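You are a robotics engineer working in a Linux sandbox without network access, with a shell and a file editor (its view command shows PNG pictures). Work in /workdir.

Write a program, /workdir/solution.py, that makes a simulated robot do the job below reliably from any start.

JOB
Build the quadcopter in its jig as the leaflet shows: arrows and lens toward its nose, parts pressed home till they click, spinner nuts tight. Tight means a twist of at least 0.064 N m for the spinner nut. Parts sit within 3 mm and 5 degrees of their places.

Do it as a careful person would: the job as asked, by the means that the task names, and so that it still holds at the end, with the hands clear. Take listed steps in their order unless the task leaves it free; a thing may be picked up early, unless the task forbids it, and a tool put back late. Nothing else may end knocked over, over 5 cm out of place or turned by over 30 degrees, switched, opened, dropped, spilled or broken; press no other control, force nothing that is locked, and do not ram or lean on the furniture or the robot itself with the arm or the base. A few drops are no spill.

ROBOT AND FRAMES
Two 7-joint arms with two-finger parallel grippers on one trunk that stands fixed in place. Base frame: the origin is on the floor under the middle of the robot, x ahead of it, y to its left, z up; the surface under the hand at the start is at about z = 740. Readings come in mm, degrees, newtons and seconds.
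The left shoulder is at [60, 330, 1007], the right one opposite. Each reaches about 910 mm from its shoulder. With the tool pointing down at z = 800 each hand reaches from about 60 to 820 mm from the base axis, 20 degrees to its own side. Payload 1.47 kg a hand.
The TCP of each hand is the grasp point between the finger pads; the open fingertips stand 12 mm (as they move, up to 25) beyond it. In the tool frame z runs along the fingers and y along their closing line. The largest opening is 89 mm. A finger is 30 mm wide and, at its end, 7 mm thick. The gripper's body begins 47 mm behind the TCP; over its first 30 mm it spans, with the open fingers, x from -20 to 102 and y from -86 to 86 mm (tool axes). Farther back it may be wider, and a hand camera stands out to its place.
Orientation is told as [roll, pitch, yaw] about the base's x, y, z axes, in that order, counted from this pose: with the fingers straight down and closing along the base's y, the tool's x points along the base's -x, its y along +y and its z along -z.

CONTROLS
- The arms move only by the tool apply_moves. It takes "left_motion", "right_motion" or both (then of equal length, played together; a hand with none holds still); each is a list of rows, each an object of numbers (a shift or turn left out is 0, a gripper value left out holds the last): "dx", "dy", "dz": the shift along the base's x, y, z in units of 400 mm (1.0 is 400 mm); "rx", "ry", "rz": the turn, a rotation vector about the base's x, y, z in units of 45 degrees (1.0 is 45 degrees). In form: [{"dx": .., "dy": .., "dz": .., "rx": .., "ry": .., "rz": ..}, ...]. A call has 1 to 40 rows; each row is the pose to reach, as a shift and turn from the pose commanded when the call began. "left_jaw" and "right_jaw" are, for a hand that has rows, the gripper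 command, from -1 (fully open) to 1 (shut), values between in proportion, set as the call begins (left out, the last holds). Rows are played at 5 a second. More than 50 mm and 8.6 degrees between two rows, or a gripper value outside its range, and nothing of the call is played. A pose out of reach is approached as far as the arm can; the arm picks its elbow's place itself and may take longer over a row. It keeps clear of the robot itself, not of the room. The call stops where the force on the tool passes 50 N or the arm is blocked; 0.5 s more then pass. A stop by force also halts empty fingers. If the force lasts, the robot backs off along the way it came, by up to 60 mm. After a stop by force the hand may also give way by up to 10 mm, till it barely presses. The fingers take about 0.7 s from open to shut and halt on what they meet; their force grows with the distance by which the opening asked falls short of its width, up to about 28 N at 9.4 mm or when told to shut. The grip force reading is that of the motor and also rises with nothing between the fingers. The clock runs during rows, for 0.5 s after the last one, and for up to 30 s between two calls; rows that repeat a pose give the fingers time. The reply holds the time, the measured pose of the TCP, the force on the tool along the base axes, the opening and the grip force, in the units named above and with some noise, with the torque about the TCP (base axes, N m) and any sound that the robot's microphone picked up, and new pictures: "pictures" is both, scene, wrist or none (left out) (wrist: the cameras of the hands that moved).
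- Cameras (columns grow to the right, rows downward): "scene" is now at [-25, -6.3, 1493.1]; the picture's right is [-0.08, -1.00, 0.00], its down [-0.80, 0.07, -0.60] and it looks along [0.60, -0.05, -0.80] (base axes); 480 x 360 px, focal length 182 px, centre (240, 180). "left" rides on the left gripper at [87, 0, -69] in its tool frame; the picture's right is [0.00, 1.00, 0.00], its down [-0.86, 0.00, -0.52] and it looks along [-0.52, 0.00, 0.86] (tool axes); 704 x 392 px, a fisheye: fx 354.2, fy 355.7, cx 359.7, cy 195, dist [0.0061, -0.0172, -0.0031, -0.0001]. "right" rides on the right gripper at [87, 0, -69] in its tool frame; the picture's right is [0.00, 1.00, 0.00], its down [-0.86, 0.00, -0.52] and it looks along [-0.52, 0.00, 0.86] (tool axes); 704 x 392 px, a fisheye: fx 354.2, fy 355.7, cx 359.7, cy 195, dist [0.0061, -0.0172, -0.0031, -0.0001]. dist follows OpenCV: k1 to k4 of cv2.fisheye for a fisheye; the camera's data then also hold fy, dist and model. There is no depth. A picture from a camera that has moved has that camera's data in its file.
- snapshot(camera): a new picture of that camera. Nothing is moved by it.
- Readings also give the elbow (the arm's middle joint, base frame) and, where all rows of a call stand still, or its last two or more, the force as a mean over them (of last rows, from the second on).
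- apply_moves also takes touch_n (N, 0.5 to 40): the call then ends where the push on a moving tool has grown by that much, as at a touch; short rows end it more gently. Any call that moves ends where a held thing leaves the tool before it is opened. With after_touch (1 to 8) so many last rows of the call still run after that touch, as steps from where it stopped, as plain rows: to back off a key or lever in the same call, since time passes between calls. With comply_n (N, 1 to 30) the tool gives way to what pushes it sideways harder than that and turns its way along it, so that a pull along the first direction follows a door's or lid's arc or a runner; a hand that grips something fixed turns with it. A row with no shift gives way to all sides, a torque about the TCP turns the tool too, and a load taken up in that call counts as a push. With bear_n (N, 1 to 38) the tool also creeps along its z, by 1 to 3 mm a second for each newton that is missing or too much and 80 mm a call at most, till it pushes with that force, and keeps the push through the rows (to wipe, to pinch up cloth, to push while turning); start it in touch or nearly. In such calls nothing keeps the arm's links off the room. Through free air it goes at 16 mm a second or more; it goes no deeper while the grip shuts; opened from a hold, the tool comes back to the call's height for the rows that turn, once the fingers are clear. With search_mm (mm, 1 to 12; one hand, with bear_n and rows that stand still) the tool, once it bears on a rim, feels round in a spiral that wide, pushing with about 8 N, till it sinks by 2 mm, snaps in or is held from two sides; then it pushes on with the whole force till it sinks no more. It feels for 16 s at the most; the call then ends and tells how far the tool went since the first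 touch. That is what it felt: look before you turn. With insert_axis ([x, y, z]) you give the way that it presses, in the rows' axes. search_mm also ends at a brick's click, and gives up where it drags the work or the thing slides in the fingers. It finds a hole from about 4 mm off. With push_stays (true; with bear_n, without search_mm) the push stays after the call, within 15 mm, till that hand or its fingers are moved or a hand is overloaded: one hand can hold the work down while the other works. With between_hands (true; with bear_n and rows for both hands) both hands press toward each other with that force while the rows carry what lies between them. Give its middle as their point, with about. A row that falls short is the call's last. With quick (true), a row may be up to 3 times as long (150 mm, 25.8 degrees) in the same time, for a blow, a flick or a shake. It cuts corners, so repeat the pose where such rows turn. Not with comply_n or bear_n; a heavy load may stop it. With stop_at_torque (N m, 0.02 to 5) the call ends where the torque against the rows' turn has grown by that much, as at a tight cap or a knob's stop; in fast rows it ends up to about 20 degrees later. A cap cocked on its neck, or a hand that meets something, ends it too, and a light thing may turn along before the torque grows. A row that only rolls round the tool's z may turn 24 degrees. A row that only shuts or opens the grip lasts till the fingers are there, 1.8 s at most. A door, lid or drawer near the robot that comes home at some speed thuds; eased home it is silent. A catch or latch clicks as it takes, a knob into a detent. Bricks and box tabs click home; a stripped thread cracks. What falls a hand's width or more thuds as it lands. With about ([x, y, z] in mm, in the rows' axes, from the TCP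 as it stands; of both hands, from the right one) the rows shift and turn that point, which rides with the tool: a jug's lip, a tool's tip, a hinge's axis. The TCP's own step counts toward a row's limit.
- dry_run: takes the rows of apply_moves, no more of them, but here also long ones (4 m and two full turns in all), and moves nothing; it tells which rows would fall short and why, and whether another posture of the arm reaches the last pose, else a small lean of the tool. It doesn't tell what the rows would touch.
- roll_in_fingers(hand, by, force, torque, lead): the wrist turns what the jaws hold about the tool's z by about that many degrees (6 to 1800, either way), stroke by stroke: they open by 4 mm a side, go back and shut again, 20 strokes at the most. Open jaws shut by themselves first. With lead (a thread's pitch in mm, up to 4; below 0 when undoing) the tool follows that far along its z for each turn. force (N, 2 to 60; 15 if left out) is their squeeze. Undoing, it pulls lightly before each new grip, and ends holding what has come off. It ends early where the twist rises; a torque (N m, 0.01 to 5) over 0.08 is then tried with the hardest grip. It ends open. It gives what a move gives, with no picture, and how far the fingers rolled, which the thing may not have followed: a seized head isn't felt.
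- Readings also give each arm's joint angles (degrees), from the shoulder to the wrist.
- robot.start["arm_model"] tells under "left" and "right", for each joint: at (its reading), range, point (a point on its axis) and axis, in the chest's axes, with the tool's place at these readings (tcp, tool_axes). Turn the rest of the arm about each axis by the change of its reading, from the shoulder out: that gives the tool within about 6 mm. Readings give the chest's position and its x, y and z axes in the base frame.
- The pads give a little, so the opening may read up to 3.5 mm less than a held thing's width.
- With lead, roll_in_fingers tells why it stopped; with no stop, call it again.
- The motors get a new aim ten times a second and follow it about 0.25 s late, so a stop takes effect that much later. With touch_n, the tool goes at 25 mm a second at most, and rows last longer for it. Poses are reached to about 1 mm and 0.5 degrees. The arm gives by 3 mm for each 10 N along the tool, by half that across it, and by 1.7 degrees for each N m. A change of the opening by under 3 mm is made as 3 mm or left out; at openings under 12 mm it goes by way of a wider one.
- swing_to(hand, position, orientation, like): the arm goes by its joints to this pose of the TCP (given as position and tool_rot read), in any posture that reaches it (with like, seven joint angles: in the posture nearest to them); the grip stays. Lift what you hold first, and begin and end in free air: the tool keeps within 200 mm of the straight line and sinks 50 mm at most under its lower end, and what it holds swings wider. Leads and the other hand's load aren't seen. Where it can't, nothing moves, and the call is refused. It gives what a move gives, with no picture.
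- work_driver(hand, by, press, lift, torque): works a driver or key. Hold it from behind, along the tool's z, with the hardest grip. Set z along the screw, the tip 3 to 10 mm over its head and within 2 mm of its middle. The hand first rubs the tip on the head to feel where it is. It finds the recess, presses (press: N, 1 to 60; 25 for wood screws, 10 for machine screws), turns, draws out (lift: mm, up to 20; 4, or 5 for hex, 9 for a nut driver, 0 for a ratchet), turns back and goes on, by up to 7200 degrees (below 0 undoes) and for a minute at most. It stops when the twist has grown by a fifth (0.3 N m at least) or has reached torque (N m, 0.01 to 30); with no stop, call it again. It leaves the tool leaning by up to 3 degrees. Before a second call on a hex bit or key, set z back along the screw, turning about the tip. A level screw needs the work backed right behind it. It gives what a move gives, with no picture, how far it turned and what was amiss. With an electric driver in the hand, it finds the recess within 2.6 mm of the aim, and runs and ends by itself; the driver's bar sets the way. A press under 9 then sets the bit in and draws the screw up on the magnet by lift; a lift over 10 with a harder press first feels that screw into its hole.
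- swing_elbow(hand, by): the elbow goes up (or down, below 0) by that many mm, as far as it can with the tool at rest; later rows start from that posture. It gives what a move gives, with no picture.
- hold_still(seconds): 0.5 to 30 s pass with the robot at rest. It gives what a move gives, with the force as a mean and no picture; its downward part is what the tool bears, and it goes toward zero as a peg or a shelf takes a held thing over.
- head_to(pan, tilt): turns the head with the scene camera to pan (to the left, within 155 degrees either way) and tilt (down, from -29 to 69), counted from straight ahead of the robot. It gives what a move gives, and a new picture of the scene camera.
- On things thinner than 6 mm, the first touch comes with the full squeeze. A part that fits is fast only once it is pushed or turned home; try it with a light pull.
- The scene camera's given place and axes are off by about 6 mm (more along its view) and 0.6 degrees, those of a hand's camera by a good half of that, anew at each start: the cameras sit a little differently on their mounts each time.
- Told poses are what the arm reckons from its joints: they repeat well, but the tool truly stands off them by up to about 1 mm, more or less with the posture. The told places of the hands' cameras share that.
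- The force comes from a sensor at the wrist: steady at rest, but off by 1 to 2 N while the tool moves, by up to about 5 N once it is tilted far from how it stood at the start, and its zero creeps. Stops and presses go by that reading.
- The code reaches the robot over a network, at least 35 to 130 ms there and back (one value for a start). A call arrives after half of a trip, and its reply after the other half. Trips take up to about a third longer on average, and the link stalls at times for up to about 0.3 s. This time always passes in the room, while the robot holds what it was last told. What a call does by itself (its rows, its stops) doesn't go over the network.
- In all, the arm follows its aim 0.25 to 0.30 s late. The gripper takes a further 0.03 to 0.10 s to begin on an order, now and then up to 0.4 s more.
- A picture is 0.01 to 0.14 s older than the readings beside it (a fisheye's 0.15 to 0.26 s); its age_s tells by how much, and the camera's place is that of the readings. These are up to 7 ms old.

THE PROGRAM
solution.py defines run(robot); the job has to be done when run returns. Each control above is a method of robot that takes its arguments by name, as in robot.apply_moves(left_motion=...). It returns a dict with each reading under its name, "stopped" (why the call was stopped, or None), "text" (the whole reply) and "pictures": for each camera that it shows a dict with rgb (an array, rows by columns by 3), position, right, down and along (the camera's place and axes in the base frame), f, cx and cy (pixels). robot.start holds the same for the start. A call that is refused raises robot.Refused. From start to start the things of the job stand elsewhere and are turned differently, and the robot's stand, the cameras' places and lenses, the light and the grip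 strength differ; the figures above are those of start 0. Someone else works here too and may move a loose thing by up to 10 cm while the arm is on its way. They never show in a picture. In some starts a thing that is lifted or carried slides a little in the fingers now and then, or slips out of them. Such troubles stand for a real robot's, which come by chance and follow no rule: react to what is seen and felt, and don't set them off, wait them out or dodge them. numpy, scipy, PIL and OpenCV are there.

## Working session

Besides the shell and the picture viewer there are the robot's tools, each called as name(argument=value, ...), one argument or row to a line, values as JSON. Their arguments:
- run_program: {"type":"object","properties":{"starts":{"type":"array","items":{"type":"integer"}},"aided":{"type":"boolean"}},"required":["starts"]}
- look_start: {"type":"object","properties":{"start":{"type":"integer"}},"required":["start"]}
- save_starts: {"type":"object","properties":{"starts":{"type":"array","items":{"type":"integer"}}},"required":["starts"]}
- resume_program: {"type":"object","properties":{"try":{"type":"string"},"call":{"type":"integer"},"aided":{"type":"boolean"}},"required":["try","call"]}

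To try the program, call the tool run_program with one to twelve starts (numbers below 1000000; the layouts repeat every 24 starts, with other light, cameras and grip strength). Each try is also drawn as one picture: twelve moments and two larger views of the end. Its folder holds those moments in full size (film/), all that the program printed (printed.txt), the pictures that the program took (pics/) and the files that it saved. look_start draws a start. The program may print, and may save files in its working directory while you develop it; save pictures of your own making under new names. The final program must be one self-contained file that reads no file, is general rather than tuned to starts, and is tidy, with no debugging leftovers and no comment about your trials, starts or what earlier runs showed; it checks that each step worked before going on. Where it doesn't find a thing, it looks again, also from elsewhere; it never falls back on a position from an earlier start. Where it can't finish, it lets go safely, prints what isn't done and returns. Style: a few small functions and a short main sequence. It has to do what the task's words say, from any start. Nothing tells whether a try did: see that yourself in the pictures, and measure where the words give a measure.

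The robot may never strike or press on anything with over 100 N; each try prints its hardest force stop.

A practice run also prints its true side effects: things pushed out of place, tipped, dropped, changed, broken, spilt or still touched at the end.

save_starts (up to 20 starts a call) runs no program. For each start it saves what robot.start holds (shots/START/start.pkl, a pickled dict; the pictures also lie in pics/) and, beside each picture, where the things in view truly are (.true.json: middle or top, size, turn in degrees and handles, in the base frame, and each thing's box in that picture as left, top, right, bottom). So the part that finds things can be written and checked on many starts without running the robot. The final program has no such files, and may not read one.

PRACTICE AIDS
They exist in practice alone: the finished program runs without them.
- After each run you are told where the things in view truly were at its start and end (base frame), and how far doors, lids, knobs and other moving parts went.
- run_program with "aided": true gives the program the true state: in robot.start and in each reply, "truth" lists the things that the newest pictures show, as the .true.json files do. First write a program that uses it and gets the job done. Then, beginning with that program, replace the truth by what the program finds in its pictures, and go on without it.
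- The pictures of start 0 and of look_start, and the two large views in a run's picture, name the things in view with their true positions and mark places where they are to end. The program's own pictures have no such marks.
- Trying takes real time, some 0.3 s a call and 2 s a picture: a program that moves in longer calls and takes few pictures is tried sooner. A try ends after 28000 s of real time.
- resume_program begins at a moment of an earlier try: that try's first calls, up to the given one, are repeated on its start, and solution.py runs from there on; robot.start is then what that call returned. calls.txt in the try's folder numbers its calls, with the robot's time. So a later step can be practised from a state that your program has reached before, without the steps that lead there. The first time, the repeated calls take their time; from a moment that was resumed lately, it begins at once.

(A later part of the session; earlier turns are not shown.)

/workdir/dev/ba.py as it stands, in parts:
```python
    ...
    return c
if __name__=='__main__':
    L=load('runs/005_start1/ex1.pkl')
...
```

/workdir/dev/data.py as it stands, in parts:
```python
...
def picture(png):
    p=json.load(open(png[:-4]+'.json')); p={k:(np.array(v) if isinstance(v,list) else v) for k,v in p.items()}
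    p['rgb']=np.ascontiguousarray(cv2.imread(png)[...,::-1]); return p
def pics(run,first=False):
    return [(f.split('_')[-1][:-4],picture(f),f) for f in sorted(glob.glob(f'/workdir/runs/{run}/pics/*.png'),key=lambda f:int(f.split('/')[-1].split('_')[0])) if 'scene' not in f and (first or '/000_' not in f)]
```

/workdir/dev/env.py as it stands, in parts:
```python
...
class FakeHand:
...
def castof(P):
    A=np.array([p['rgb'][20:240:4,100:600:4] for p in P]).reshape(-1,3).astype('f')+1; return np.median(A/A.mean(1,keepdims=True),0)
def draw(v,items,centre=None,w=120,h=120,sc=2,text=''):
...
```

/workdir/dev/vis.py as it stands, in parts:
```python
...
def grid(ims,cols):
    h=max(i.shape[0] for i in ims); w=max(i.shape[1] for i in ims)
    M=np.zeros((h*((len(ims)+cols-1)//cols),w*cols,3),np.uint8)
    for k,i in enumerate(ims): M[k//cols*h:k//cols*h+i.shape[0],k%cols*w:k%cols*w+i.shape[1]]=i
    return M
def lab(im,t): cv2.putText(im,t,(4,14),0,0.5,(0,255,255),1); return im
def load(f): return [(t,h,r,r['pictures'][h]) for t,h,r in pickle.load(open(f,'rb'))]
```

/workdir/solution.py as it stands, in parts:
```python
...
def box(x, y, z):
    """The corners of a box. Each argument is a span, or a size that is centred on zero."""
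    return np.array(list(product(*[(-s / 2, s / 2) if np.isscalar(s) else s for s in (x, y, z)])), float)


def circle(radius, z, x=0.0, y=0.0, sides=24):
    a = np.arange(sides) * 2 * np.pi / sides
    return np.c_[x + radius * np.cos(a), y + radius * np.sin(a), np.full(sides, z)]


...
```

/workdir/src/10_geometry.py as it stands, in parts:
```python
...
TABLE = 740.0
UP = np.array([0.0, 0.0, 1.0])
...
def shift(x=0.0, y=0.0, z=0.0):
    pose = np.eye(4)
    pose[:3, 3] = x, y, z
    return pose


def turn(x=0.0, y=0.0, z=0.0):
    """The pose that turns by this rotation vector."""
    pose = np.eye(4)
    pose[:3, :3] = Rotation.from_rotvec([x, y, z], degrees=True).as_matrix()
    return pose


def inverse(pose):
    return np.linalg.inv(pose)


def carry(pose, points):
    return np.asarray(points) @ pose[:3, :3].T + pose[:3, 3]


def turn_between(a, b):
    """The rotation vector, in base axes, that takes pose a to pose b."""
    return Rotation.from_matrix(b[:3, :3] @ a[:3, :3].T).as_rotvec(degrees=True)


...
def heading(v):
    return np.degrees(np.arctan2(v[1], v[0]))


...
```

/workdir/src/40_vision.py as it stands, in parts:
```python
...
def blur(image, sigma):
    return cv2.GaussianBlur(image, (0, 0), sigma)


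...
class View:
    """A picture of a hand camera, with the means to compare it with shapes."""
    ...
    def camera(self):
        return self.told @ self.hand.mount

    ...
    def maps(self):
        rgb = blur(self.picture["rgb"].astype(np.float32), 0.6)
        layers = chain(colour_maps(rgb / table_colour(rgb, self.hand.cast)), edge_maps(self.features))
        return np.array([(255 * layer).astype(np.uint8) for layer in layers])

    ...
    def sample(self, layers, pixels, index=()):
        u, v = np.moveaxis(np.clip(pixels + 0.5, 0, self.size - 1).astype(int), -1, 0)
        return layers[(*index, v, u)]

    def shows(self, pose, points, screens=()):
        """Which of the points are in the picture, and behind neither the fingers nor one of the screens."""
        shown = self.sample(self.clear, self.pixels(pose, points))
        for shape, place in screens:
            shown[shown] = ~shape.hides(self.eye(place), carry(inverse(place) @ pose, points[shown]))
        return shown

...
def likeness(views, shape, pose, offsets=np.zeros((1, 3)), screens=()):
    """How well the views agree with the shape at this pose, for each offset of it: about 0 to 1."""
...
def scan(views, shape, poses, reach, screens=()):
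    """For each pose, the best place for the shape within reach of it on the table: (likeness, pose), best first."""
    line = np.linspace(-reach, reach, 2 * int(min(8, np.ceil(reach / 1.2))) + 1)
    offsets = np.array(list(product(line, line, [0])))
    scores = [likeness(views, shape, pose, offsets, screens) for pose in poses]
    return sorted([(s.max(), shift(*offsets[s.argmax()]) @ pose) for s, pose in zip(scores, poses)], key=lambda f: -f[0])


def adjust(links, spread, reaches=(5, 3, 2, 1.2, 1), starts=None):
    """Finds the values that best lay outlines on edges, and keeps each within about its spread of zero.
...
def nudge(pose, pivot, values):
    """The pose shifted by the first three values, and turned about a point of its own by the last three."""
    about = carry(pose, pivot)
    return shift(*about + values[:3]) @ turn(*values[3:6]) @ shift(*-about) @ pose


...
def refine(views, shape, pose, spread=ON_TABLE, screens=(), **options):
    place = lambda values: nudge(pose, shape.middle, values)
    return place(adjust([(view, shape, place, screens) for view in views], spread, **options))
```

```bash
cd /workdir; cat dev/xlib.py; cat dev/x4.py | head -80; cat dev/data.py dev/vis.py dev/build.sh dev/last.sh; ls runs/016_start0 runs/016_start0/pics; head -c 1200 shots/0/pics/000_scene.true.json; ls shots
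```

```text
import pickle, time
np.set_printoptions(precision=2,suppress=True,linewidth=200)
LOG=[]
def overhead(x,y,z,yaw=0,tilt=31):
    return shift(x,y,TABLE+z)@turn(z=yaw)@turn(y=-tilt)@OUTWARD@shift(-86.7,0,68.8)
def show(h,tag):
    ex=[l for l in h.text.split('\n') if not l.startswith(('left','right','clock','chest','head','stopped'))]
    print(tag,h.pose[:3,3].round(1),orientation_of(h.pose).round(1),'F',h.force,'M',h.moment,'w',h.opening,(h.stopped or '')[:150],ex or '',h.text.split('\n')[0][7:12])
def snap(h,tag=''):
    r=h.robot.snapshot(camera=h.side); LOG.append((tag,h.side,h.pose,h.opening,r['pictures'][h.side],r.get('truth'))); return r.get('truth')
def truth(h,name,near,tag=''):
    T=[t for t in snap(h,tag or name) if name in t['name']]
    if not T: print('no truth',name); return None
    t=min(T,key=lambda t:np.linalg.norm(np.array(t['centre'][:2])-near[:2])); print('   truth',t['name'],t['centre'],t['yaw'],t['tilt']); return t
def trav(h,goal,height=930,**k):
    h.move(raised(h.aim,max(0,height-h.aim[2,3])))
    try: h.unwind(raised(goal,max(0,height-goal[2,3])))
    except h.robot.Refused as e: print('refused',e); h.travel(goal)
    h.move(goal,**k)
def top(x,z,yaw,lean,w):
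    return shift(x,0,z)@turn(z=yaw)@turn(y=-lean)@OUTWARD@shift(z=-fingertips(w))
def best(h,poses):
    c=[]
    for k,P in enumerate(poses):
        if all(reaches(h.side,p) for p in P): c.append((max(abs(joint_angles(h.side,p)[0][6]) for p in P),k))
    return min(c)[1]
def pick(h,T,w):
    trav(h,T@shift(z=-60),opening=w+12,rest=2); snap(h,'pre'); h.move(T@shift(z=-15)); h.settle(T@shift(z=-4)); h.feel(T,force=5); h.grip(0); show(h,'gripped'); snap(h,'grip'); h.move(raised(h.aim,30),pace=15)
def press(h,f,rows=8,**k):
    h.play([h.aim]*rows,bear_n=f,**k); show(h,f'press {f} {k}')
def trav(h,goal,height=900,**k):
    def above(p):
        p=raised(p,max(0,height-p[2,3])); v=unit((p[:3,3]-SHOULDERS[h.side])*[1,1,0])
        return shift(*-v*max(0,12-joint_angles(h.side,p)[1]))@p
    h.move(raised(h.aim,25),above(h.aim))
    try: h.unwind(above(goal))
    except h.robot.Refused as e: print('refused',e); h.travel(goal)
    h.move(goal,**k)
def retry(f,h):
    for k in range(3):
        try: return f()
        except Setback as e: print(e); h.grip(60)
NOMINAL=shift(86.7,0,-68.8)@turn(y=-31.14)
def gaze(side,point,dist,roll,leans=(10,20,30,40,0)):
    for L in leans:
        T=from_polar(side,heading(point-SHOULDERS[side]),0,0,0,-L,roll)
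        T=shift(*(point-carry(T@NOMINAL,[0,0,dist])))@T
        if reaches(side,T) and reaches(side,raised(T,40)): return T
def look(h,tag):
    h.play([h.aim]*2,pictures='wrist')
    r=h.reply; LOG.append((tag,h.side,h.pose,h.opening,r['pictures'][h.side],r.get('truth'))); return r.get('truth') or []
def run(robot):
    H={s:Hand(robot,s) for s in ('left','right')}; T={}; rng=np.random.default_rng(int(robot.start['left_position'][0]*10))
    def park(h): trav(h,gaze(h.side,np.array([480,SHOULDERS[h.side][1],740]),380,0,(31,)))
    for h in H.values(): h.unwind(gaze(h.side,np.array([480,SHOULDERS[h.side][1],740]),380,0,(31,)))
    for h in H.values():
        sg=1 if h.side=='left' else -1
        for x,y in ((480,330),(770,330),(770,70),(480,70)):
            h.unwind(gaze(h.side,np.array([x,y*sg,740]),380,0,(31,)))
            for t in look(h,'survey'): T[t['name'],tuple(t['centre'])]=t
        park(h)
    d=[t for t in T.values() if 'deck' in t['name']][0]; jig=np.array([d['centre'][0]+49,d['centre'][1]-170,768]); print('jig',jig,len(T))
    for h in H.values():
        for roll in (-80,80):
            P=gaze(h.side,jig,210,roll)
            if P is None: print('no gaze',h.side,roll); continue
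            trav(h,P,rest=1); look(h,'jig')
        for t in T.values():
            c=np.array(t['centre'])
            if (c[1]>jig[1]+30)!=(h.side=='left') or c[1]<jig[1]-440: continue
            if ('motor' in t['name'] or 'prop' in t['name']) and rng.random()<0.5: continue
            far=c[0]>jig[0]+60 or c[1]<jig[1]-380
            P=gaze(h.side,c,215,rng.uniform(-25,25) if far else rng.uniform(-120,120),(30,40) if far else (0,10,20,30))
            if P is None: continue
            try:
                trav(h,P,rest=1,opening=35)
                for u in look(h,(t['name'],t['centre'])):
                    if (u['name'],tuple(u['centre'])) not in T: print('new',u['name'],u['centre'])
            except Setback as e: print(e)
        park(h)
    pickle.dump((LOG,list(T.values()),jig),open('log.pkl','wb'))
import json,glob,cv2,numpy as np,pickle
def picture(png):
    p=json.load(open(png[:-4]+'.json')); p={k:(np.array(v) if isinstance(v,list) else v) for k,v in p.items()}
    p['rgb']=np.ascontiguousarray(cv2.imread(png)[...,::-1]); return p
def pics(run,first=False):
    return [(f.split('_')[-1][:-4],picture(f),f) for f in sorted(glob.glob(f'/workdir/runs/{run}/pics/*.png'),key=lambda f:int(f.split('/')[-1].split('_')[0])) if 'scene' not in f and (first or '/000_' not in f)]
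import numpy as np,cv2,pickle
def proj(p,X):
    X=np.asarray(X,float)-p['position']; x=X@p['right']; y=X@p['down']; z=X@p['along']
    r=np.hypot(x,y)+1e-12; t=np.arctan2(r,z); k=p['dist']; t2=t*t
    td=t*(1+t2*(k[0]+t2*(k[1]+t2*(k[2]+t2*k[3]))))
    return np.stack([p['cx']+p['f']*td*x/r,p['cy']+p['fy']*td*y/r],-1)
def crop(p,X,w,h,sc):
    u,v=proj(p,X); M=np.array([[sc,0,sc*(w/2-u)],[0,sc,sc*(h/2-v)]])
    return cv2.warpAffine(np.ascontiguousarray(p['rgb'][...,::-1]),M,(int(w*sc),int(h*sc)),flags=cv2.INTER_CUBIC)
def grid(ims,cols):
    h=max(i.shape[0] for i in ims); w=max(i.shape[1] for i in ims)
    M=np.zeros((h*((len(ims)+cols-1)//cols),w*cols,3),np.uint8)
    for k,i in enumerate(ims): M[k//cols*h:k//cols*h+i.shape[0],k%cols*w:k%cols*w+i.shape[1]]=i
    return M
def lab(im,t): cv2.putText(im,t,(4,14),0,0.5,(0,255,255),1); return im
def load(f): return [(t,h,r,r['pictures'][h]) for t,h,r in pickle.load(open(f,'rb'))]
#!/bin/bash
# build.sh [extra files...] : concatenates src and the given dev files into solution.py
cd /workdir; cat src/*.py "$@" > solution.py; python -c "import ast;ast.parse(open('solution.py').read())"; wc -l solution.py
ls -d /workdir/runs/* | tail -1
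runs/016_start0:
calls.txt
film
film.png
pics
printed.txt
solution.py

runs/016_start0/pics:
000_left.json
000_left.png
000_right.json
000_right.png
000_scene.json
000_scene.png
005_left.json
005_left.png
007_left.json
007_left.png
010_left.json
010_left.png
012_left.json
012_left.png
018_right.json
018_right.png
021_right.json
021_right.png
023_right.json
023_right.png
026_right.json
026_right.png
{"time_s": 0.0, "things": [{"name": "green propeller", "centre": [517.0, -252.0, 750.0], "size": [89.0, 13.0, 8.0], "yaw": -115.0, "tilt": 0, "foot_top_z": [746.0, 754.0], "box": [271, 175, 288, 181]}, {"name": "pink propeller", "centre": [714.0, -222.0, 753.0], "size": [89.0, 13.0, 8.0], "yaw": -64.0, "tilt": 89, "foot_top_z": [746.0, 759.0]}, {"name": "green propeller", "centre": [579.0, -229.0, 750.0], "size": [89.0, 13.0, 8.0], "yaw": -105.0, "tilt": 180, "foot_top_z": [746.0, 754.0], "box": [265, 167, 281, 171]}, {"name": "pink propeller", "centre": [644.0, -223.0, 750.0], "size": [89.0, 13.0, 8.0], "yaw": -101.0, "tilt": 0, "foot_top_z": [746.0, 754.0]}, {"name": "speed controller", "centre": [437.0, -31.0, 744.0], "size": [40.0, 40.0, 8.0], "yaw": -105.0, "tilt": 0, "foot_top_z": [740.0, 748.0], "box": [233, 190, 243, 199]}, {"name": "brushless motor", "centre": [891.0, -339.0, 752.0], "size": [24.0, 24.0, 36.0], "yaw": 12.0, "tilt": 90, "foot_top_z": [738.0, 766.0]}, {"name": "spinner nut", "centre": [523.0, -365.0, 748.0], "size": [16.0, 16.0, 19.0], "yaw": -16.0, "tilt": 90, "foot_top_z": [740.0, 756.0]}, {"name": "brushless motor", "centre": [463.0, -156.0, 752.0], "size0
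1
10
11
12
13
14
15
16
17
18
19
2
20
21
22
23
3
4
5
6
7
8
9
```

View /workdir/v/a.png

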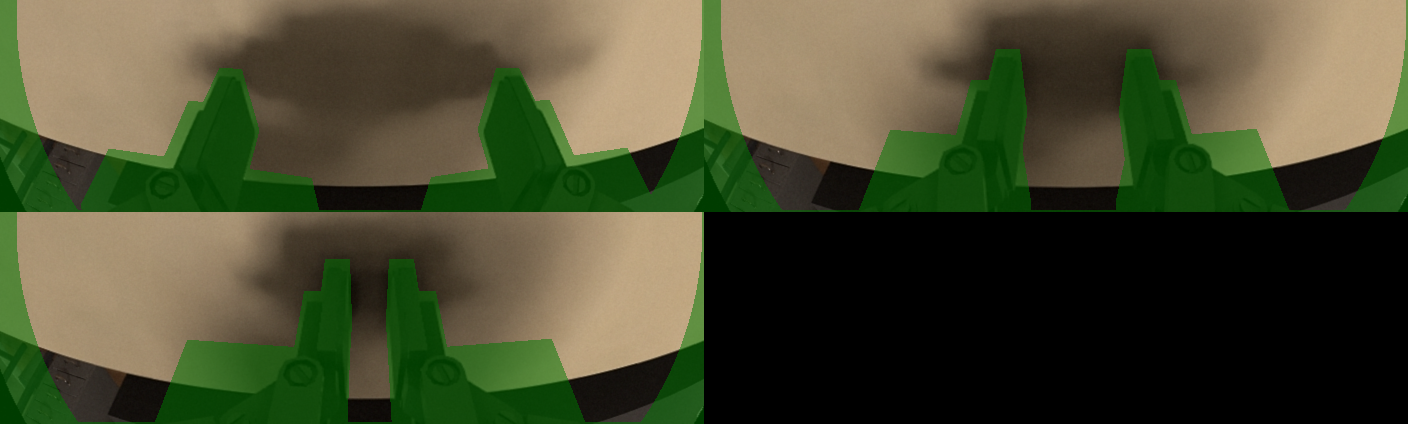

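```bash
cd /workdir; rm -f v/a.png; cat > dev/t1.py <<'E'
exec(open('/workdir/dev/env.py').read())
P=pics('016_start0')
cv2.imwrite('v/a.png',grid([lab(np.ascontiguousarray(p['rgb'][...,::-1]),f.split('/')[-1]) for s,p,f in P],2))
E
python dev/t1.py; cat runs/016_start0/printed.txt | head -20
```

```text
Traceback (most recent call last):
  File "solution.py", line 401, in run
    d=[t for t in T.values() if 'deck' in t['name']][0]; jig=np.array([d['centre'][0]+49,d['centre'][1]-170,768]); print('jig',jig,len(T))
      ~~~~~~~~~~~~~~~~~~~~~~~~~~~~~~~~~~~~~~~~~~~~~~^^^
IndexError: list index out of range
```

View /workdir/v/a.png

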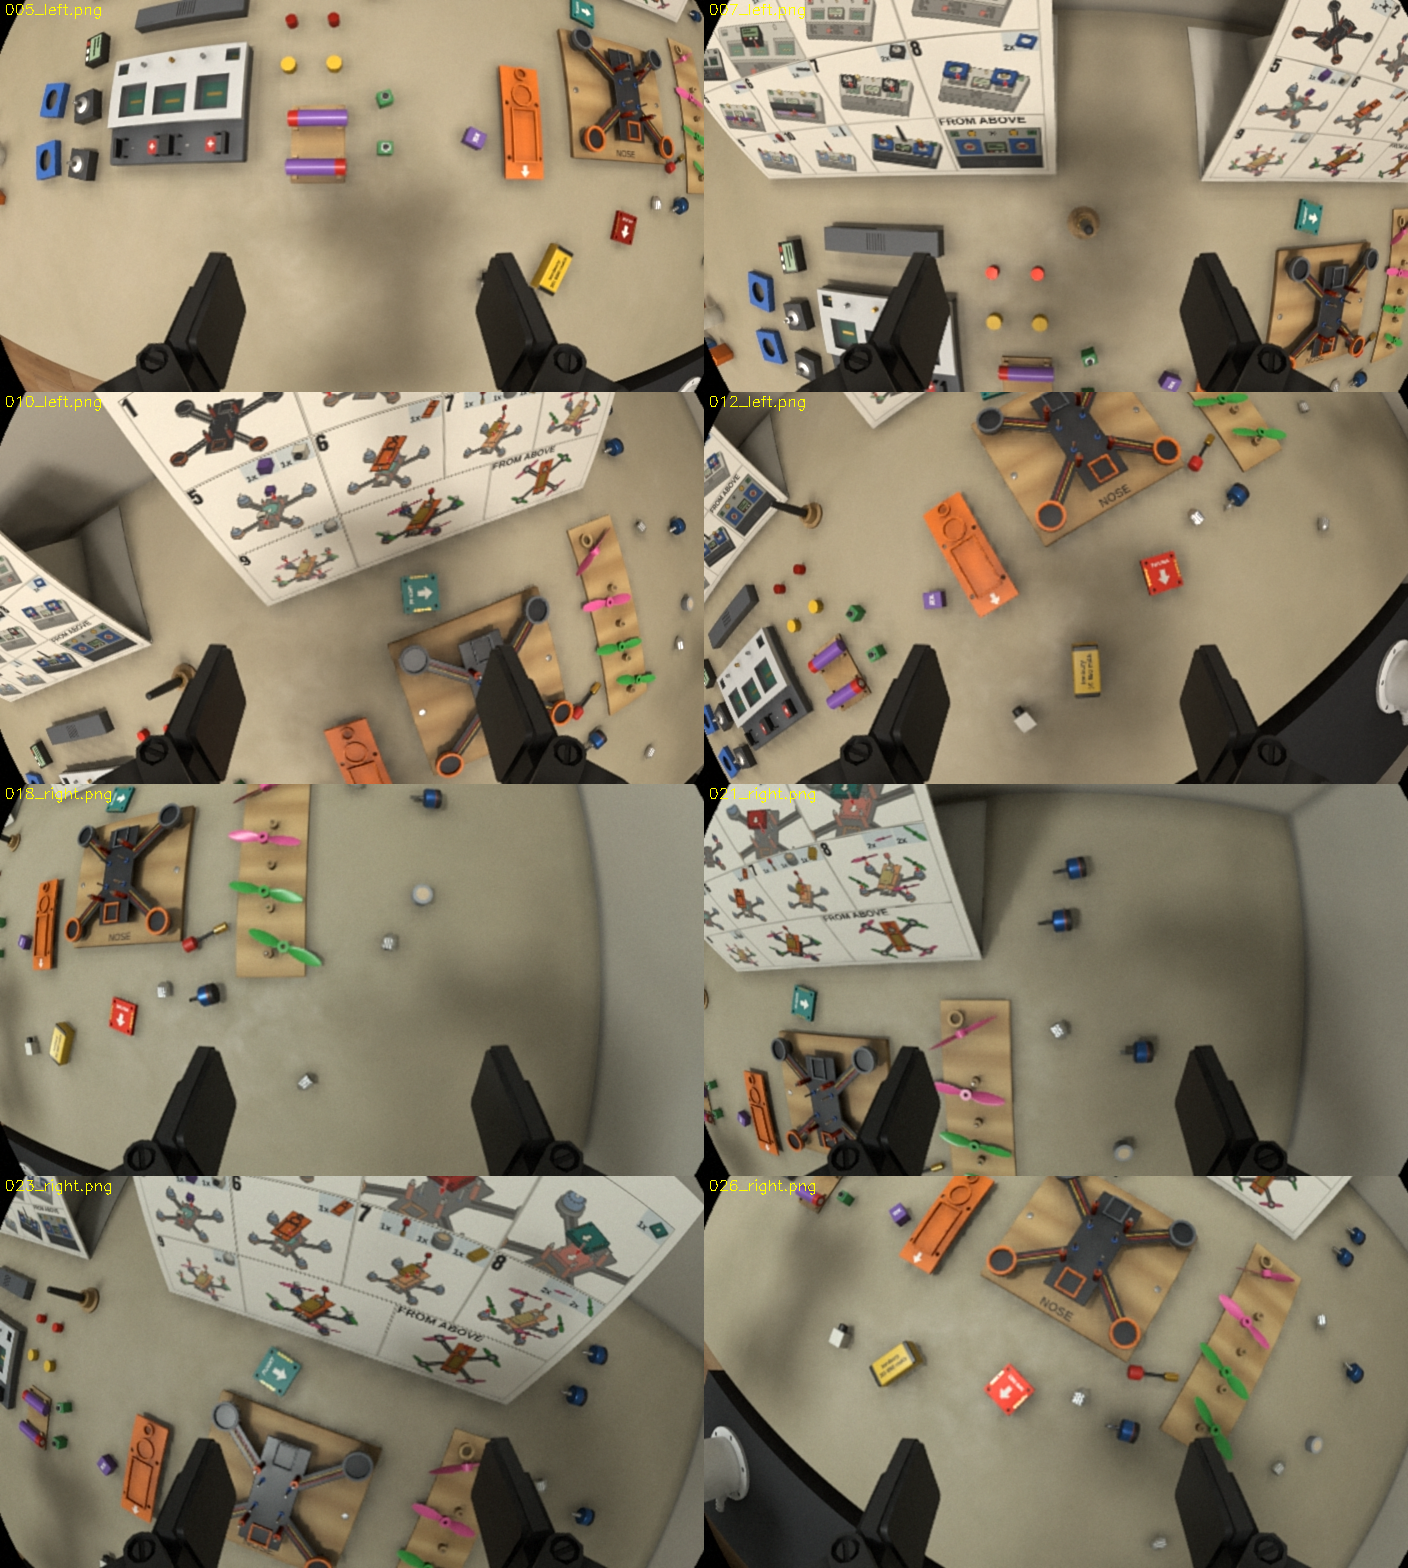

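```bash
cd /workdir; rm -f v/a.png; cat > dev/t2.py <<'E'
exec(open('/workdir/dev/env.py').read())
def survey(n):
    P=pics(f'016_start{n}'); H={s:FakeHand(s) for s in('left','right')}
    for s,h in H.items(): h.cast=castof([p for t,p,f in P if t==s]).astype('f')
    return H,[View(H[s],p) for s,p,f in P]
GRID=np.stack(np.meshgrid(np.arange(220,1040,3.),np.arange(-720,560,3.),[0.],indexing='ij'),-1)[:,:,0]
def plan_view(views,colour,height):
    points=GRID+height*UP; total,weight=0,1e-3
    for view in views:
        pixels=view.pixels(np.eye(4),points)
        w=view.sample(view.clear,pixels)*(300/np.linalg.norm(points-view.camera[:3,3],axis=2))**4
        total,weight=total+w*view.sample(view.maps[COLOURS.index(colour)],pixels)/255,weight+w
    return total/weight
def seeds(views,colour,height,size):
    layer=plan_view(views,colour,height); r=blur(layer,size/3)-blur(layer,2.2*size/3)
    pk=(r==ndimage.maximum_filter(r,int(size/3*2)+5))&(r>0.02)
    o=np.argsort(-r[pk]); return (GRID[pk]+height*UP)[o],r[pk][o]
if __name__=='__main__':
    n=int(sys.argv[1]); H,V=survey(n); t=time.time(); [v.maps for v in V]; print(time.time()-t)
    ims=[]
    for c,z in(('grey',28),('silver',10),('blue',12),('red',8),('wood',6),('black',10)):
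        t=time.time(); L=plan_view(V,c,TABLE+z); ims.append(lab(cv2.cvtColor((L[::-1,::-1]*255).astype('u1'),cv2.COLOR_GRAY2BGR),c))
    print(time.time()-t)
    cv2.imwrite('v/a.png',grid(ims,3))
E
python dev/t2.py 0
```

```text
0.7113785743713379
0.07129406929016113
```

View /workdir/v/a.png

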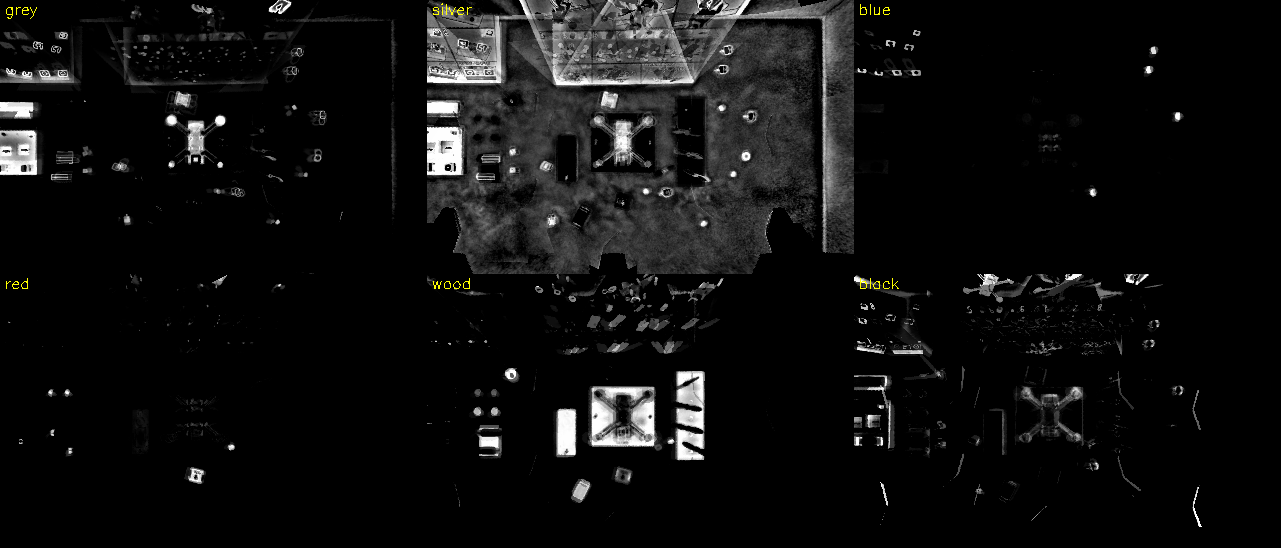

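```bash
cd /workdir; rm -f v/a.png; cat > dev/t3.py <<'E'
__name__='x'; exec(open('/workdir/dev/t2.py').read())
def nearest(views,point,n=3):
    def merit(v):
        return v.shows(np.eye(4),point+box(30,30,(0,10))).mean()/np.linalg.norm(point-v.camera[:3,3])
    return [v for v in sorted(views,key=merit)[::-1][:n] if merit(v)>0]
def find_frame(views):
    found=[]
    for p in seeds(views,'grey',TABLE+28,28)[0][:4]:
        near=nearest(views,p,2)
        found+=scan(near,FRAME,[shift(p[0],p[1],TABLE)@turn(z=a) for a in range(0,360,10)],24)[:1]
    found.sort(key=lambda f:-f[0])
    return found
def mount_of(v): return shift(*v[:3])@turn(*v[3:])
def calibrate(views,starts,frame):
    hands=list({v.hand.side:v.hand for v in views}.values()); base=[h.mount for h in hands]
    def place(values):
        for k,h in enumerate(hands): h.mount=base[k]@mount_of(values[6+6*k:12+6*k])
        return nudge(frame,FRAME.middle,values[:6])
    vals=adjust([(v,FRAME,place,()) for v in views],[10,10,.3,.05,.05,3]+[5,5,5,.5,.5,.5]*len(hands),reaches=(3,2,1.5,1,1,1),starts=starts)
    return place(vals)
def m6(M): return np.r_[M[:3,3],turn_between(np.eye(4),M)]
def calibrated(n):
    H,V=survey(n); F={}
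    for s in H:
        f=find_frame([v for v in V if v.hand.side==s]); F[s]=f[0][1]
        if verbose: print(n,s,[round(x[0],2) for x in f],f[0][1][:3,3],round(heading(f[0][1][:3,0])))
    use=[v for v in V if v.shows(F[v.hand.side],FRAME.corners).mean()>0.5]
    starts=[refine([v],FRAME,scan([v],FRAME,[F[v.hand.side]@turn(z=a) for a in(-4,0,4)],9)[0][1],ANYHOW) for v in use]
    fr=calibrate(use,starts,F['left'])
    for v in V: v.__dict__.pop('clear',None)
    return H,V,fr,use
verbose=True
if len(sys.argv)>1 and sys.argv[1]=='cal':
  for n in range(12):
    t=time.time(); H,V,fr,use=calibrated(n)
    print('  ',len(use),fr[:3,3],round(heading(fr[:3,0]),1),m6(H['left'].mount),m6(H['right'].mount),np.array([likeness([v],FRAME,fr)[0] for v in use]),round(time.time()-t))
    pickle.dump((fr,{s:h.mount for s,h in H.items()}),open(f'/workdir/dev/cal_{n}.pkl','wb'))
E
python dev/t3.py cal
```

```text
0 left [np.float64(0.41), np.float64(0.2), np.float64(0.16), np.float64(0.15)] [613. -27. 740.] 180
0 right [np.float64(0.43), np.float64(0.18), np.float64(0.12), np.float64(0.12)] [613. -27. 740.] 180
   7 [616.31 -29.71 739.96] 179.9 [-2.33  4.18 -5.61  0.74  0.27 -0.19] [ 3.58 -1.53 -6.53  0.27  0.12  0.31] [0.48 0.45 0.51 0.49 0.47 0.5  0.48] 11
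1 left [np.float64(0.43), np.float64(0.2), np.float64(0.14), np.float64(0.07)] [667. -33. 740.] 180
1 right [np.float64(0.46), np.float64(0.18), np.float64(0.1), np.float64(0.07)] [670. -30. 740.] 180
   7 [667.33 -30.7  740.01] 179.8 [-7.81 -3.8  -2.18 -0.08  0.2   0.01] [-1.48  3.04  4.14 -0.06 -0.08  0.03] [0.48 0.48 0.44 0.51 0.47 0.49 0.48] 12
2 left [np.float64(0.36), np.float64(0.2), np.float64(0.2), np.float64(0.14)] [670. -72. 740.] 180
2 right [np.float64(0.43), np.float64(0.26), np.float64(0.15), np.float64(0.12)] [667. -78. 740.] 180
   7 [666.84 -80.85 739.98] 179.9 [ 4.63 -0.08 -4.29  0.06  0.23 -0.14] [ 2.69 -2.18 -1.45 -0.31  0.07 -0.08] [0.46 0.46 0.45 0.5  0.46 0.47 0.48] 11
3 left [np.float64(0.44), np.float64(0.16), np.float64(0.12), np.float64(0.06)] [616. 120. 740.] 180
3 right [np.float64(0.41), np.float64(0.15), np.float64(0.11), np.float64(0.08)] [610. 120. 740.] 180
   6 [616.81 120.02 739.98] -179.9 [ 1.94  0.42 -6.1   0.23 -0.25 -0.21] [-0.18 -2.94  1.72 -0.01  0.01  0.36] [0.55 0.47 0.49 0.46 0.46 0.45] 9
4 left [np.float64(0.42), np.float64(0.23), np.float64(0.2), np.float64(0.18)] [619. -72. 740.] 180
4 right [np.float64(0.39), np.float64(0.25), np.float64(0.16), np.float64(0.11)] [613. -81. 740.] 180
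   7 [617.65 -79.52 740.  ] 179.9 [ 1.84 -0.87  2.69 -0.03  0.33  0.14] [ 0.81 -1.3  -3.73  0.38 -0.2  -0.41] [0.43 0.39 0.42 0.46 0.51 0.49 0.49] 10
5 left [np.float64(0.41), np.float64(0.23), np.float64(0.21), np.float64(0.17)] [613. -84. 740.] 180
5 right [np.float64(0.43), np.float64(0.26), np.float64(0.17), np.float64(0.13)] [613. -75. 740.] 180
   7 [617.28 -78.46 740.02] 179.9 [-0.64 -4.83  4.46  0.32 -0.33  0.13] [ 2.35  0.36 -0.16  0.34  0.28  0.4 ] [0.45 0.44 0.46 0.51 0.49 0.48 0.48] 10
6 left [np.float64(0.38), np.float64(0.15), np.float64(0.12), np.float64(0.1)] [613.  72. 740.] 180
6 right [np.float64(0.42), np.float64(0.16), np.float64(0.12), np.float64(0.08)] [616.  69. 740.] 180
   7 [616.82  70.75 740.02] -179.9 [-0.13 -0.19  6.74  0.26 -0.02 -0.16] [ 4.77 -0.18 -1.51  0.26 -0.31  0.03] [0.54 0.46 0.47 0.47 0.44 0.44 0.5 ] 9
7 left [np.float64(0.42), np.float64(0.16), np.float64(0.11), np.float64(0.09)] [670. 120. 740.] 180
7 right [np.float64(0.38), np.float64(0.13), np.float64(0.08), np.float64(0.08)] [667. 123. 740.] 180
   7 [665.1  121.24 739.98] -179.9 [-2.06  2.72 -0.84 -0.11  0.13 -0.29] [ 1.79  0.08 -2.58 -0.35  0.3  -0.22] [0.49 0.44 0.47 0.48 0.49 0.45 0.48] 9
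8 left [np.float64(0.41), np.float64(0.22), np.float64(0.14), np.float64(0.11)] [670.  21. 740.] 180
8 right [np.float64(0.44), np.float64(0.18), np.float64(0.11), np.float64(0.1)] [667.  21. 740.] 180
   8 [666.61  19.4  740.05] 179.9 [ 3.56  2.34  8.35 -0.37 -0.03 -0.33] [ 2.39 -1.12  6.18 -0.23 -0.13  0.17] [0.48 0.46 0.43 0.47 0.49 0.46 0.48 0.49] 9
9 left [np.float64(0.37), np.float64(0.21), np.float64(0.18), np.float64(0.14)] [616.  21. 740.] 180
9 right [np.float64(0.42), np.float64(0.16), np.float64(0.15), np.float64(0.11)] [613.  18. 740.] 180
   7 [615.56  20.93 739.98] -179.9 [-2.84  3.13 -7.43  0.19  0.1   0.07] [ 2.76 -1.06  0.44  0.12 -0.66  0.16] [0.52 0.46 0.47 0.51 0.46 0.43 0.45] 9
10 left [np.float64(0.41), np.float64(0.23), np.float64(0.18), np.float64(0.15)] [616.  24. 740.] 180
10 right [np.float64(0.36), np.float64(0.16), np.float64(0.12), np.float64(0.1)] [613.  30. 740.] 180
   7 [615.6   20.64 739.98] 180.0 [-0.03  1.77 -2.01  0.47  0.2   0.16] [ 8.75  3.62 -3.76  0.13  0.02  0.35] [0.53 0.46 0.45 0.51 0.47 0.44 0.47] 10
11 left [np.float64(0.41), np.float64(0.22), np.float64(0.19), np.float64(0.15)] [619.  21. 740.] 180
11 right [np.float64(0.38), np.float64(0.16), np.float64(0.14), np.float64(0.12)] [616.  21. 740.] 180
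   7 [616.91  19.41 740.01] 180.0 [ 0.24  5.65 -5.83  0.47  0.35 -0.  ] [ 2.01  1.93  9.21  0.49 -0.53  0.22] [0.52 0.44 0.45 0.5  0.48 0.45 0.52] 9
```

```bash
cd /workdir; rm -f v/a.png; cat > dev/t4.py <<'E'
exec(open('/workdir/dev/t3.py').read()); verbose=False
H,V=survey(1); fr,M=pickle.load(open('dev/cal_1.pkl','rb'))
for s in H: H[s].mount=M[s]
L=load('runs/005_start1/ex1.pkl'); C=[]
for t,s,r,p in L:
    H[s].opening=r[s+'_grip_width']; v=View(H[s],p); v.tag=t; C.append(v)
use=[v for v in C+V if v.shows(fr,FRAME.corners).mean()>0.6]
print([(getattr(v,'tag','s'),v.hand.side[0],int(np.linalg.norm(v.eye(fr)-FRAME.middle))) for v in use])
starts=[refine([v],FRAME,scan([v],FRAME,[fr],9)[0][1],ANYHOW) for v in use]
fr=calibrate(use,starts,fr); fr=calibrate(use,None,fr)
print(fr[:3,3],heading(fr[:3,0]),[m6(h.mount) for h in H.values()],[m6(h.lens@h.mount@inverse(h.lens)) for h in H.values()])
for v in use: v.__dict__.pop('clear',None)
for v in use:
    q=refine([v],FRAME,fr,(2,2,2,.3,.3,1)); print(getattr(v,'tag','s'),v.hand.side[0],m6(inverse(fr)@q))
pickle.dump((fr,{s:h.mount for s,h in H.items()}),open('dev/cal_1b.pkl','wb'))
v=sorted(use,key=lambda v:np.linalg.norm(v.eye(fr)-FRAME.middle))[0]
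cv2.imwrite('v/a.png',draw(v,[(FRAME,fr)],carry(fr,FRAME.middle),460,380,3))
E
python dev/t4.py
```

```text
Traceback (most recent call last):
  File "/workdir/dev/t4.py", line 6, in <module>
    H[s].opening=r[s+'_grip_width']; v=View(H[s],p); v.tag=t; C.append(v)
                 ~^^^^^^^^^^^^^^^^^
KeyError: 'left_grip_width'
```

```bash
cd /workdir; rm -f v/a.png; sed -i "s/H\[s\].opening=r\[s+'_grip_width'\]; //" dev/t4.py; python dev/t4.py
```

```text
[('jig_-90', 'l', 195), ('jig_180', 'l', 186), ('jig_90', 'l', 177), ('deck_0', 'l', 224), ('cam_180', 'l', 226), ('jig_-90', 'r', 189), ('jig_180', 'r', 180), ('jig_130', 'r', 174), ('s', 'l', 533), ('s', 'l', 512), ('s', 'l', 372), ('s', 'r', 485), ('s', 'r', 458), ('s', 'r', 351), ('s', 'r', 386)]
[664.8  -30.23 739.93] -179.93367367435854 [array([-2.02, -0.37, -9.12, -0.05, -0.71, -0.09]), array([-4.98,  3.55,  3.9 , -0.3 ,  0.26, -0.06])] [array([ 4.98, -3.24, -7.7 ,  0.65, -0.05,  0.29]), array([-5.41, -4.48,  1.04, -0.19, -0.3 , -0.19])]
jig_-90 l [ 0.55 -0.25  0.25 -0.1   0.03  0.07]
jig_180 l [ 0.37  0.07 -0.15  0.09 -0.03  0.04]
jig_90 l [ 0.5   0.24  0.36  0.31  0.01 -0.08]
deck_0 l [ 0.12  0.26 -0.3   0.06 -0.18  0.02]
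cam_180 l [ 1.92  3.35 -1.79 -0.22  0.06 -0.19]
jig_-90 r [-0.53  0.08  0.35 -0.07  0.1  -0.01]
jig_180 r [-0.45  0.06  0.07  0.02 -0.01 -0.07]
jig_130 r [-0.54 -0.35  0.39  0.14 -0.07 -0.04]
s l [-0.6   0.76  0.24 -0.08  0.03  0.01]
s l [ 0.72  1.61  0.41 -0.15 -0.03  0.11]
s l [ 1.14  0.67 -0.4   0.01  0.03 -0.34]
s r [-0.2  -0.84 -0.    0.09 -0.03 -0.13]
s r [ 0.35 -1.2  -0.73  0.07 -0.04 -0.18]
s r [ 0.59 -0.14 -1.2   0.08 -0.12 -0.11]
s r [-0.51 -0.23 -0.52 -0.02 -0.04  0.1 ]
```

View /workdir/v/a.png

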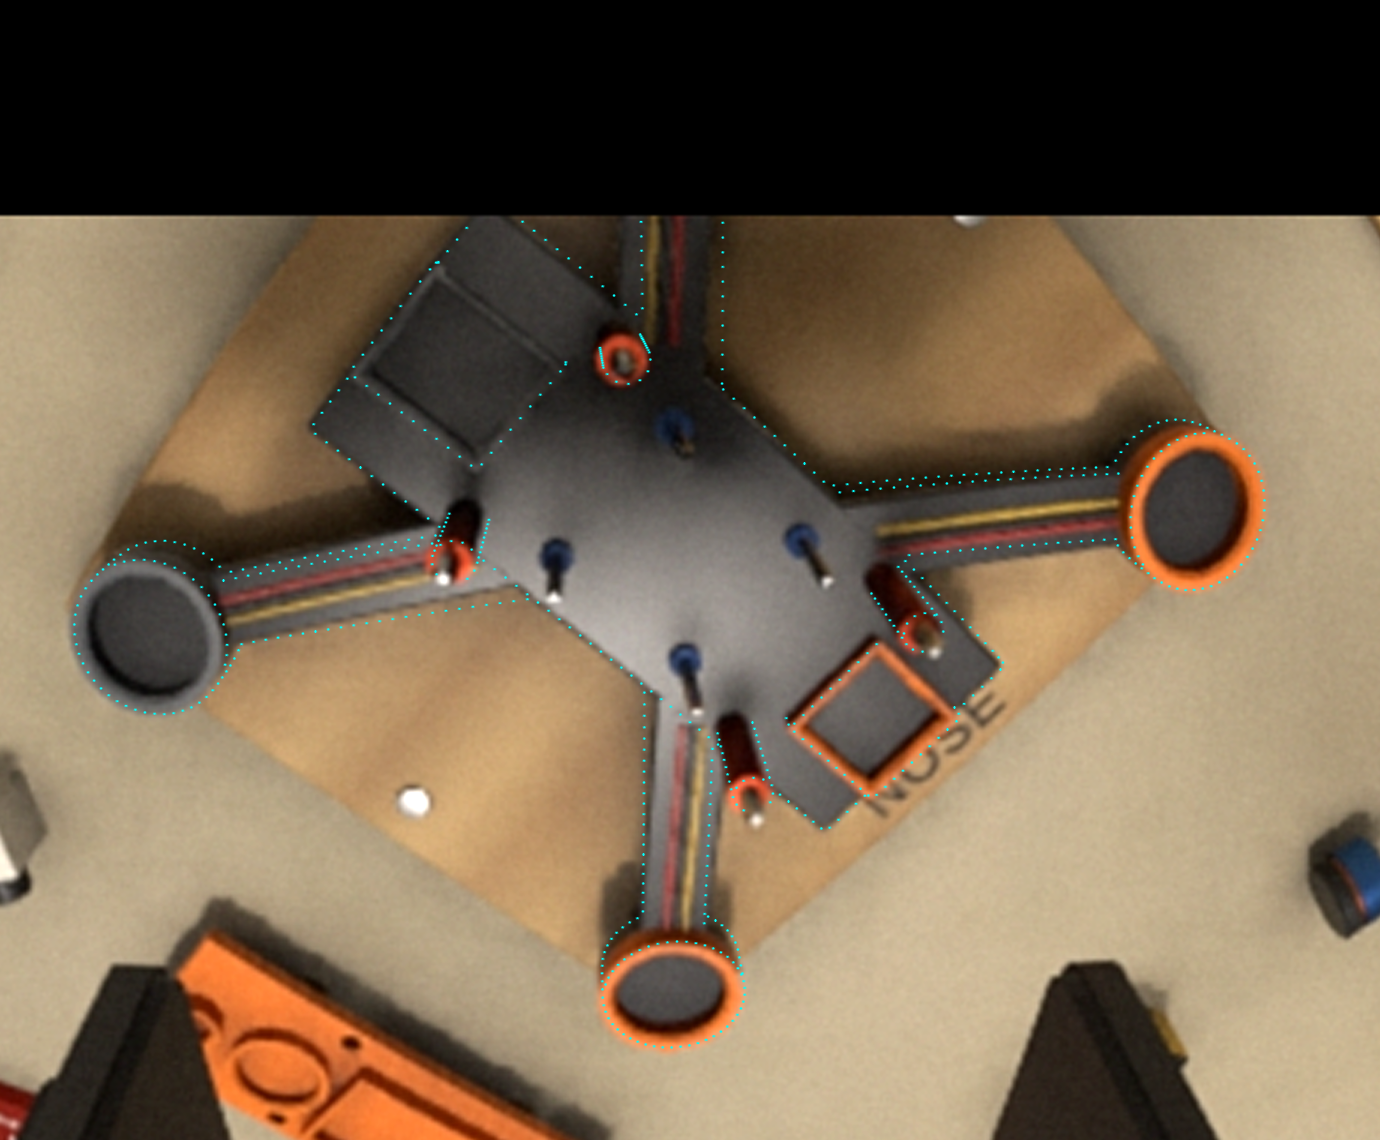

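```bash
cd /workdir; rm -f v/a.png; cat > dev/t5.py <<'E'
exec(open('/workdir/dev/t3.py').read()); verbose=False
H,V=survey(1); fr,M=pickle.load(open('dev/cal_1b.pkl','rb'))
for s in H: H[s].mount=M[s]
L=load('runs/005_start1/ex1.pkl'); C=[]
for t,s,r,p in L:
    v=View(H[s],p); v.tag=t; C.append(v)
def ortho(views,poses,z,xr,yr,sc):
    X,Y=np.meshgrid(np.arange(xr[0],xr[1],1/sc),np.arange(yr[1],yr[0],-1/sc)); P=np.stack([X,Y,X*0+z],-1); T=0;W=1e-6
    for v,f in zip(views,poses):
        px=v.pixels(f,P); w=v.sample(v.clear,px)[...,None]; T=T+w*cv2.remap(v.picture['rgb'],px.astype('f'),None,cv2.INTER_CUBIC).astype('f'); W=W+w
    im=np.ascontiguousarray(np.clip(255*(T/W/220)**0.7,0,255).astype('u1')[...,::-1])
    for x in range(int(np.ceil(xr[0]/10))*10,int(xr[1]),10):
        for y in range(int(np.ceil(yr[0]/10))*10,int(yr[1]),10): cv2.circle(im,(int((x-xr[0])*sc),int((yr[1]-y)*sc)),2 if x%50==0 and y%50==0 else 1,(255,255,0),-1)
    return im
if __name__=='x' and len(sys.argv)>1:
  use=[v for v in C if v.tag.startswith('jig') and v.shows(fr,FRAME.corners).mean()>0.6]
  cv2.imwrite('v/a.png',ortho(use,[refine([v],FRAME,fr,(2,2,2,.3,.3,1)) for v in use],28,(-100,100),(-5,100),7))
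  print([v.tag for v in C])
E
python dev/t5.py 1
```

```text
['jig_-90', 'jig_180', 'jig_90', 'deck_0', 'deck_-90', 'deck_180', 'deck_90', 'fc_0', 'fc_-90', 'fc_180', 'esc_-90', 'esc_180', 'rx_-90', 'rx_180', 'rx_90', 'cam_180', 'cam_-130', 'bat_0', 'bat_-90', 'bat_180', 'bat_90', 'jig_-90', 'jig_180', 'jig_130', 'motor_0', 'motor_-90', 'motor_180', 'motor_90', 'nut_40', 'nut_-50', 'nut_130', 'nut_-140', 'prop1_40', 'prop1_-50', 'prop1_130', 'prop1_-140', 'prop2_-90', 'prop2_180', 'prop2_90', 'prop3_-90', 'prop3_180', 'prop3_90', 'puck_-90', 'puck_180', 'puck_90', 'ant_-90', 'ant_180', 'ant_90']
```

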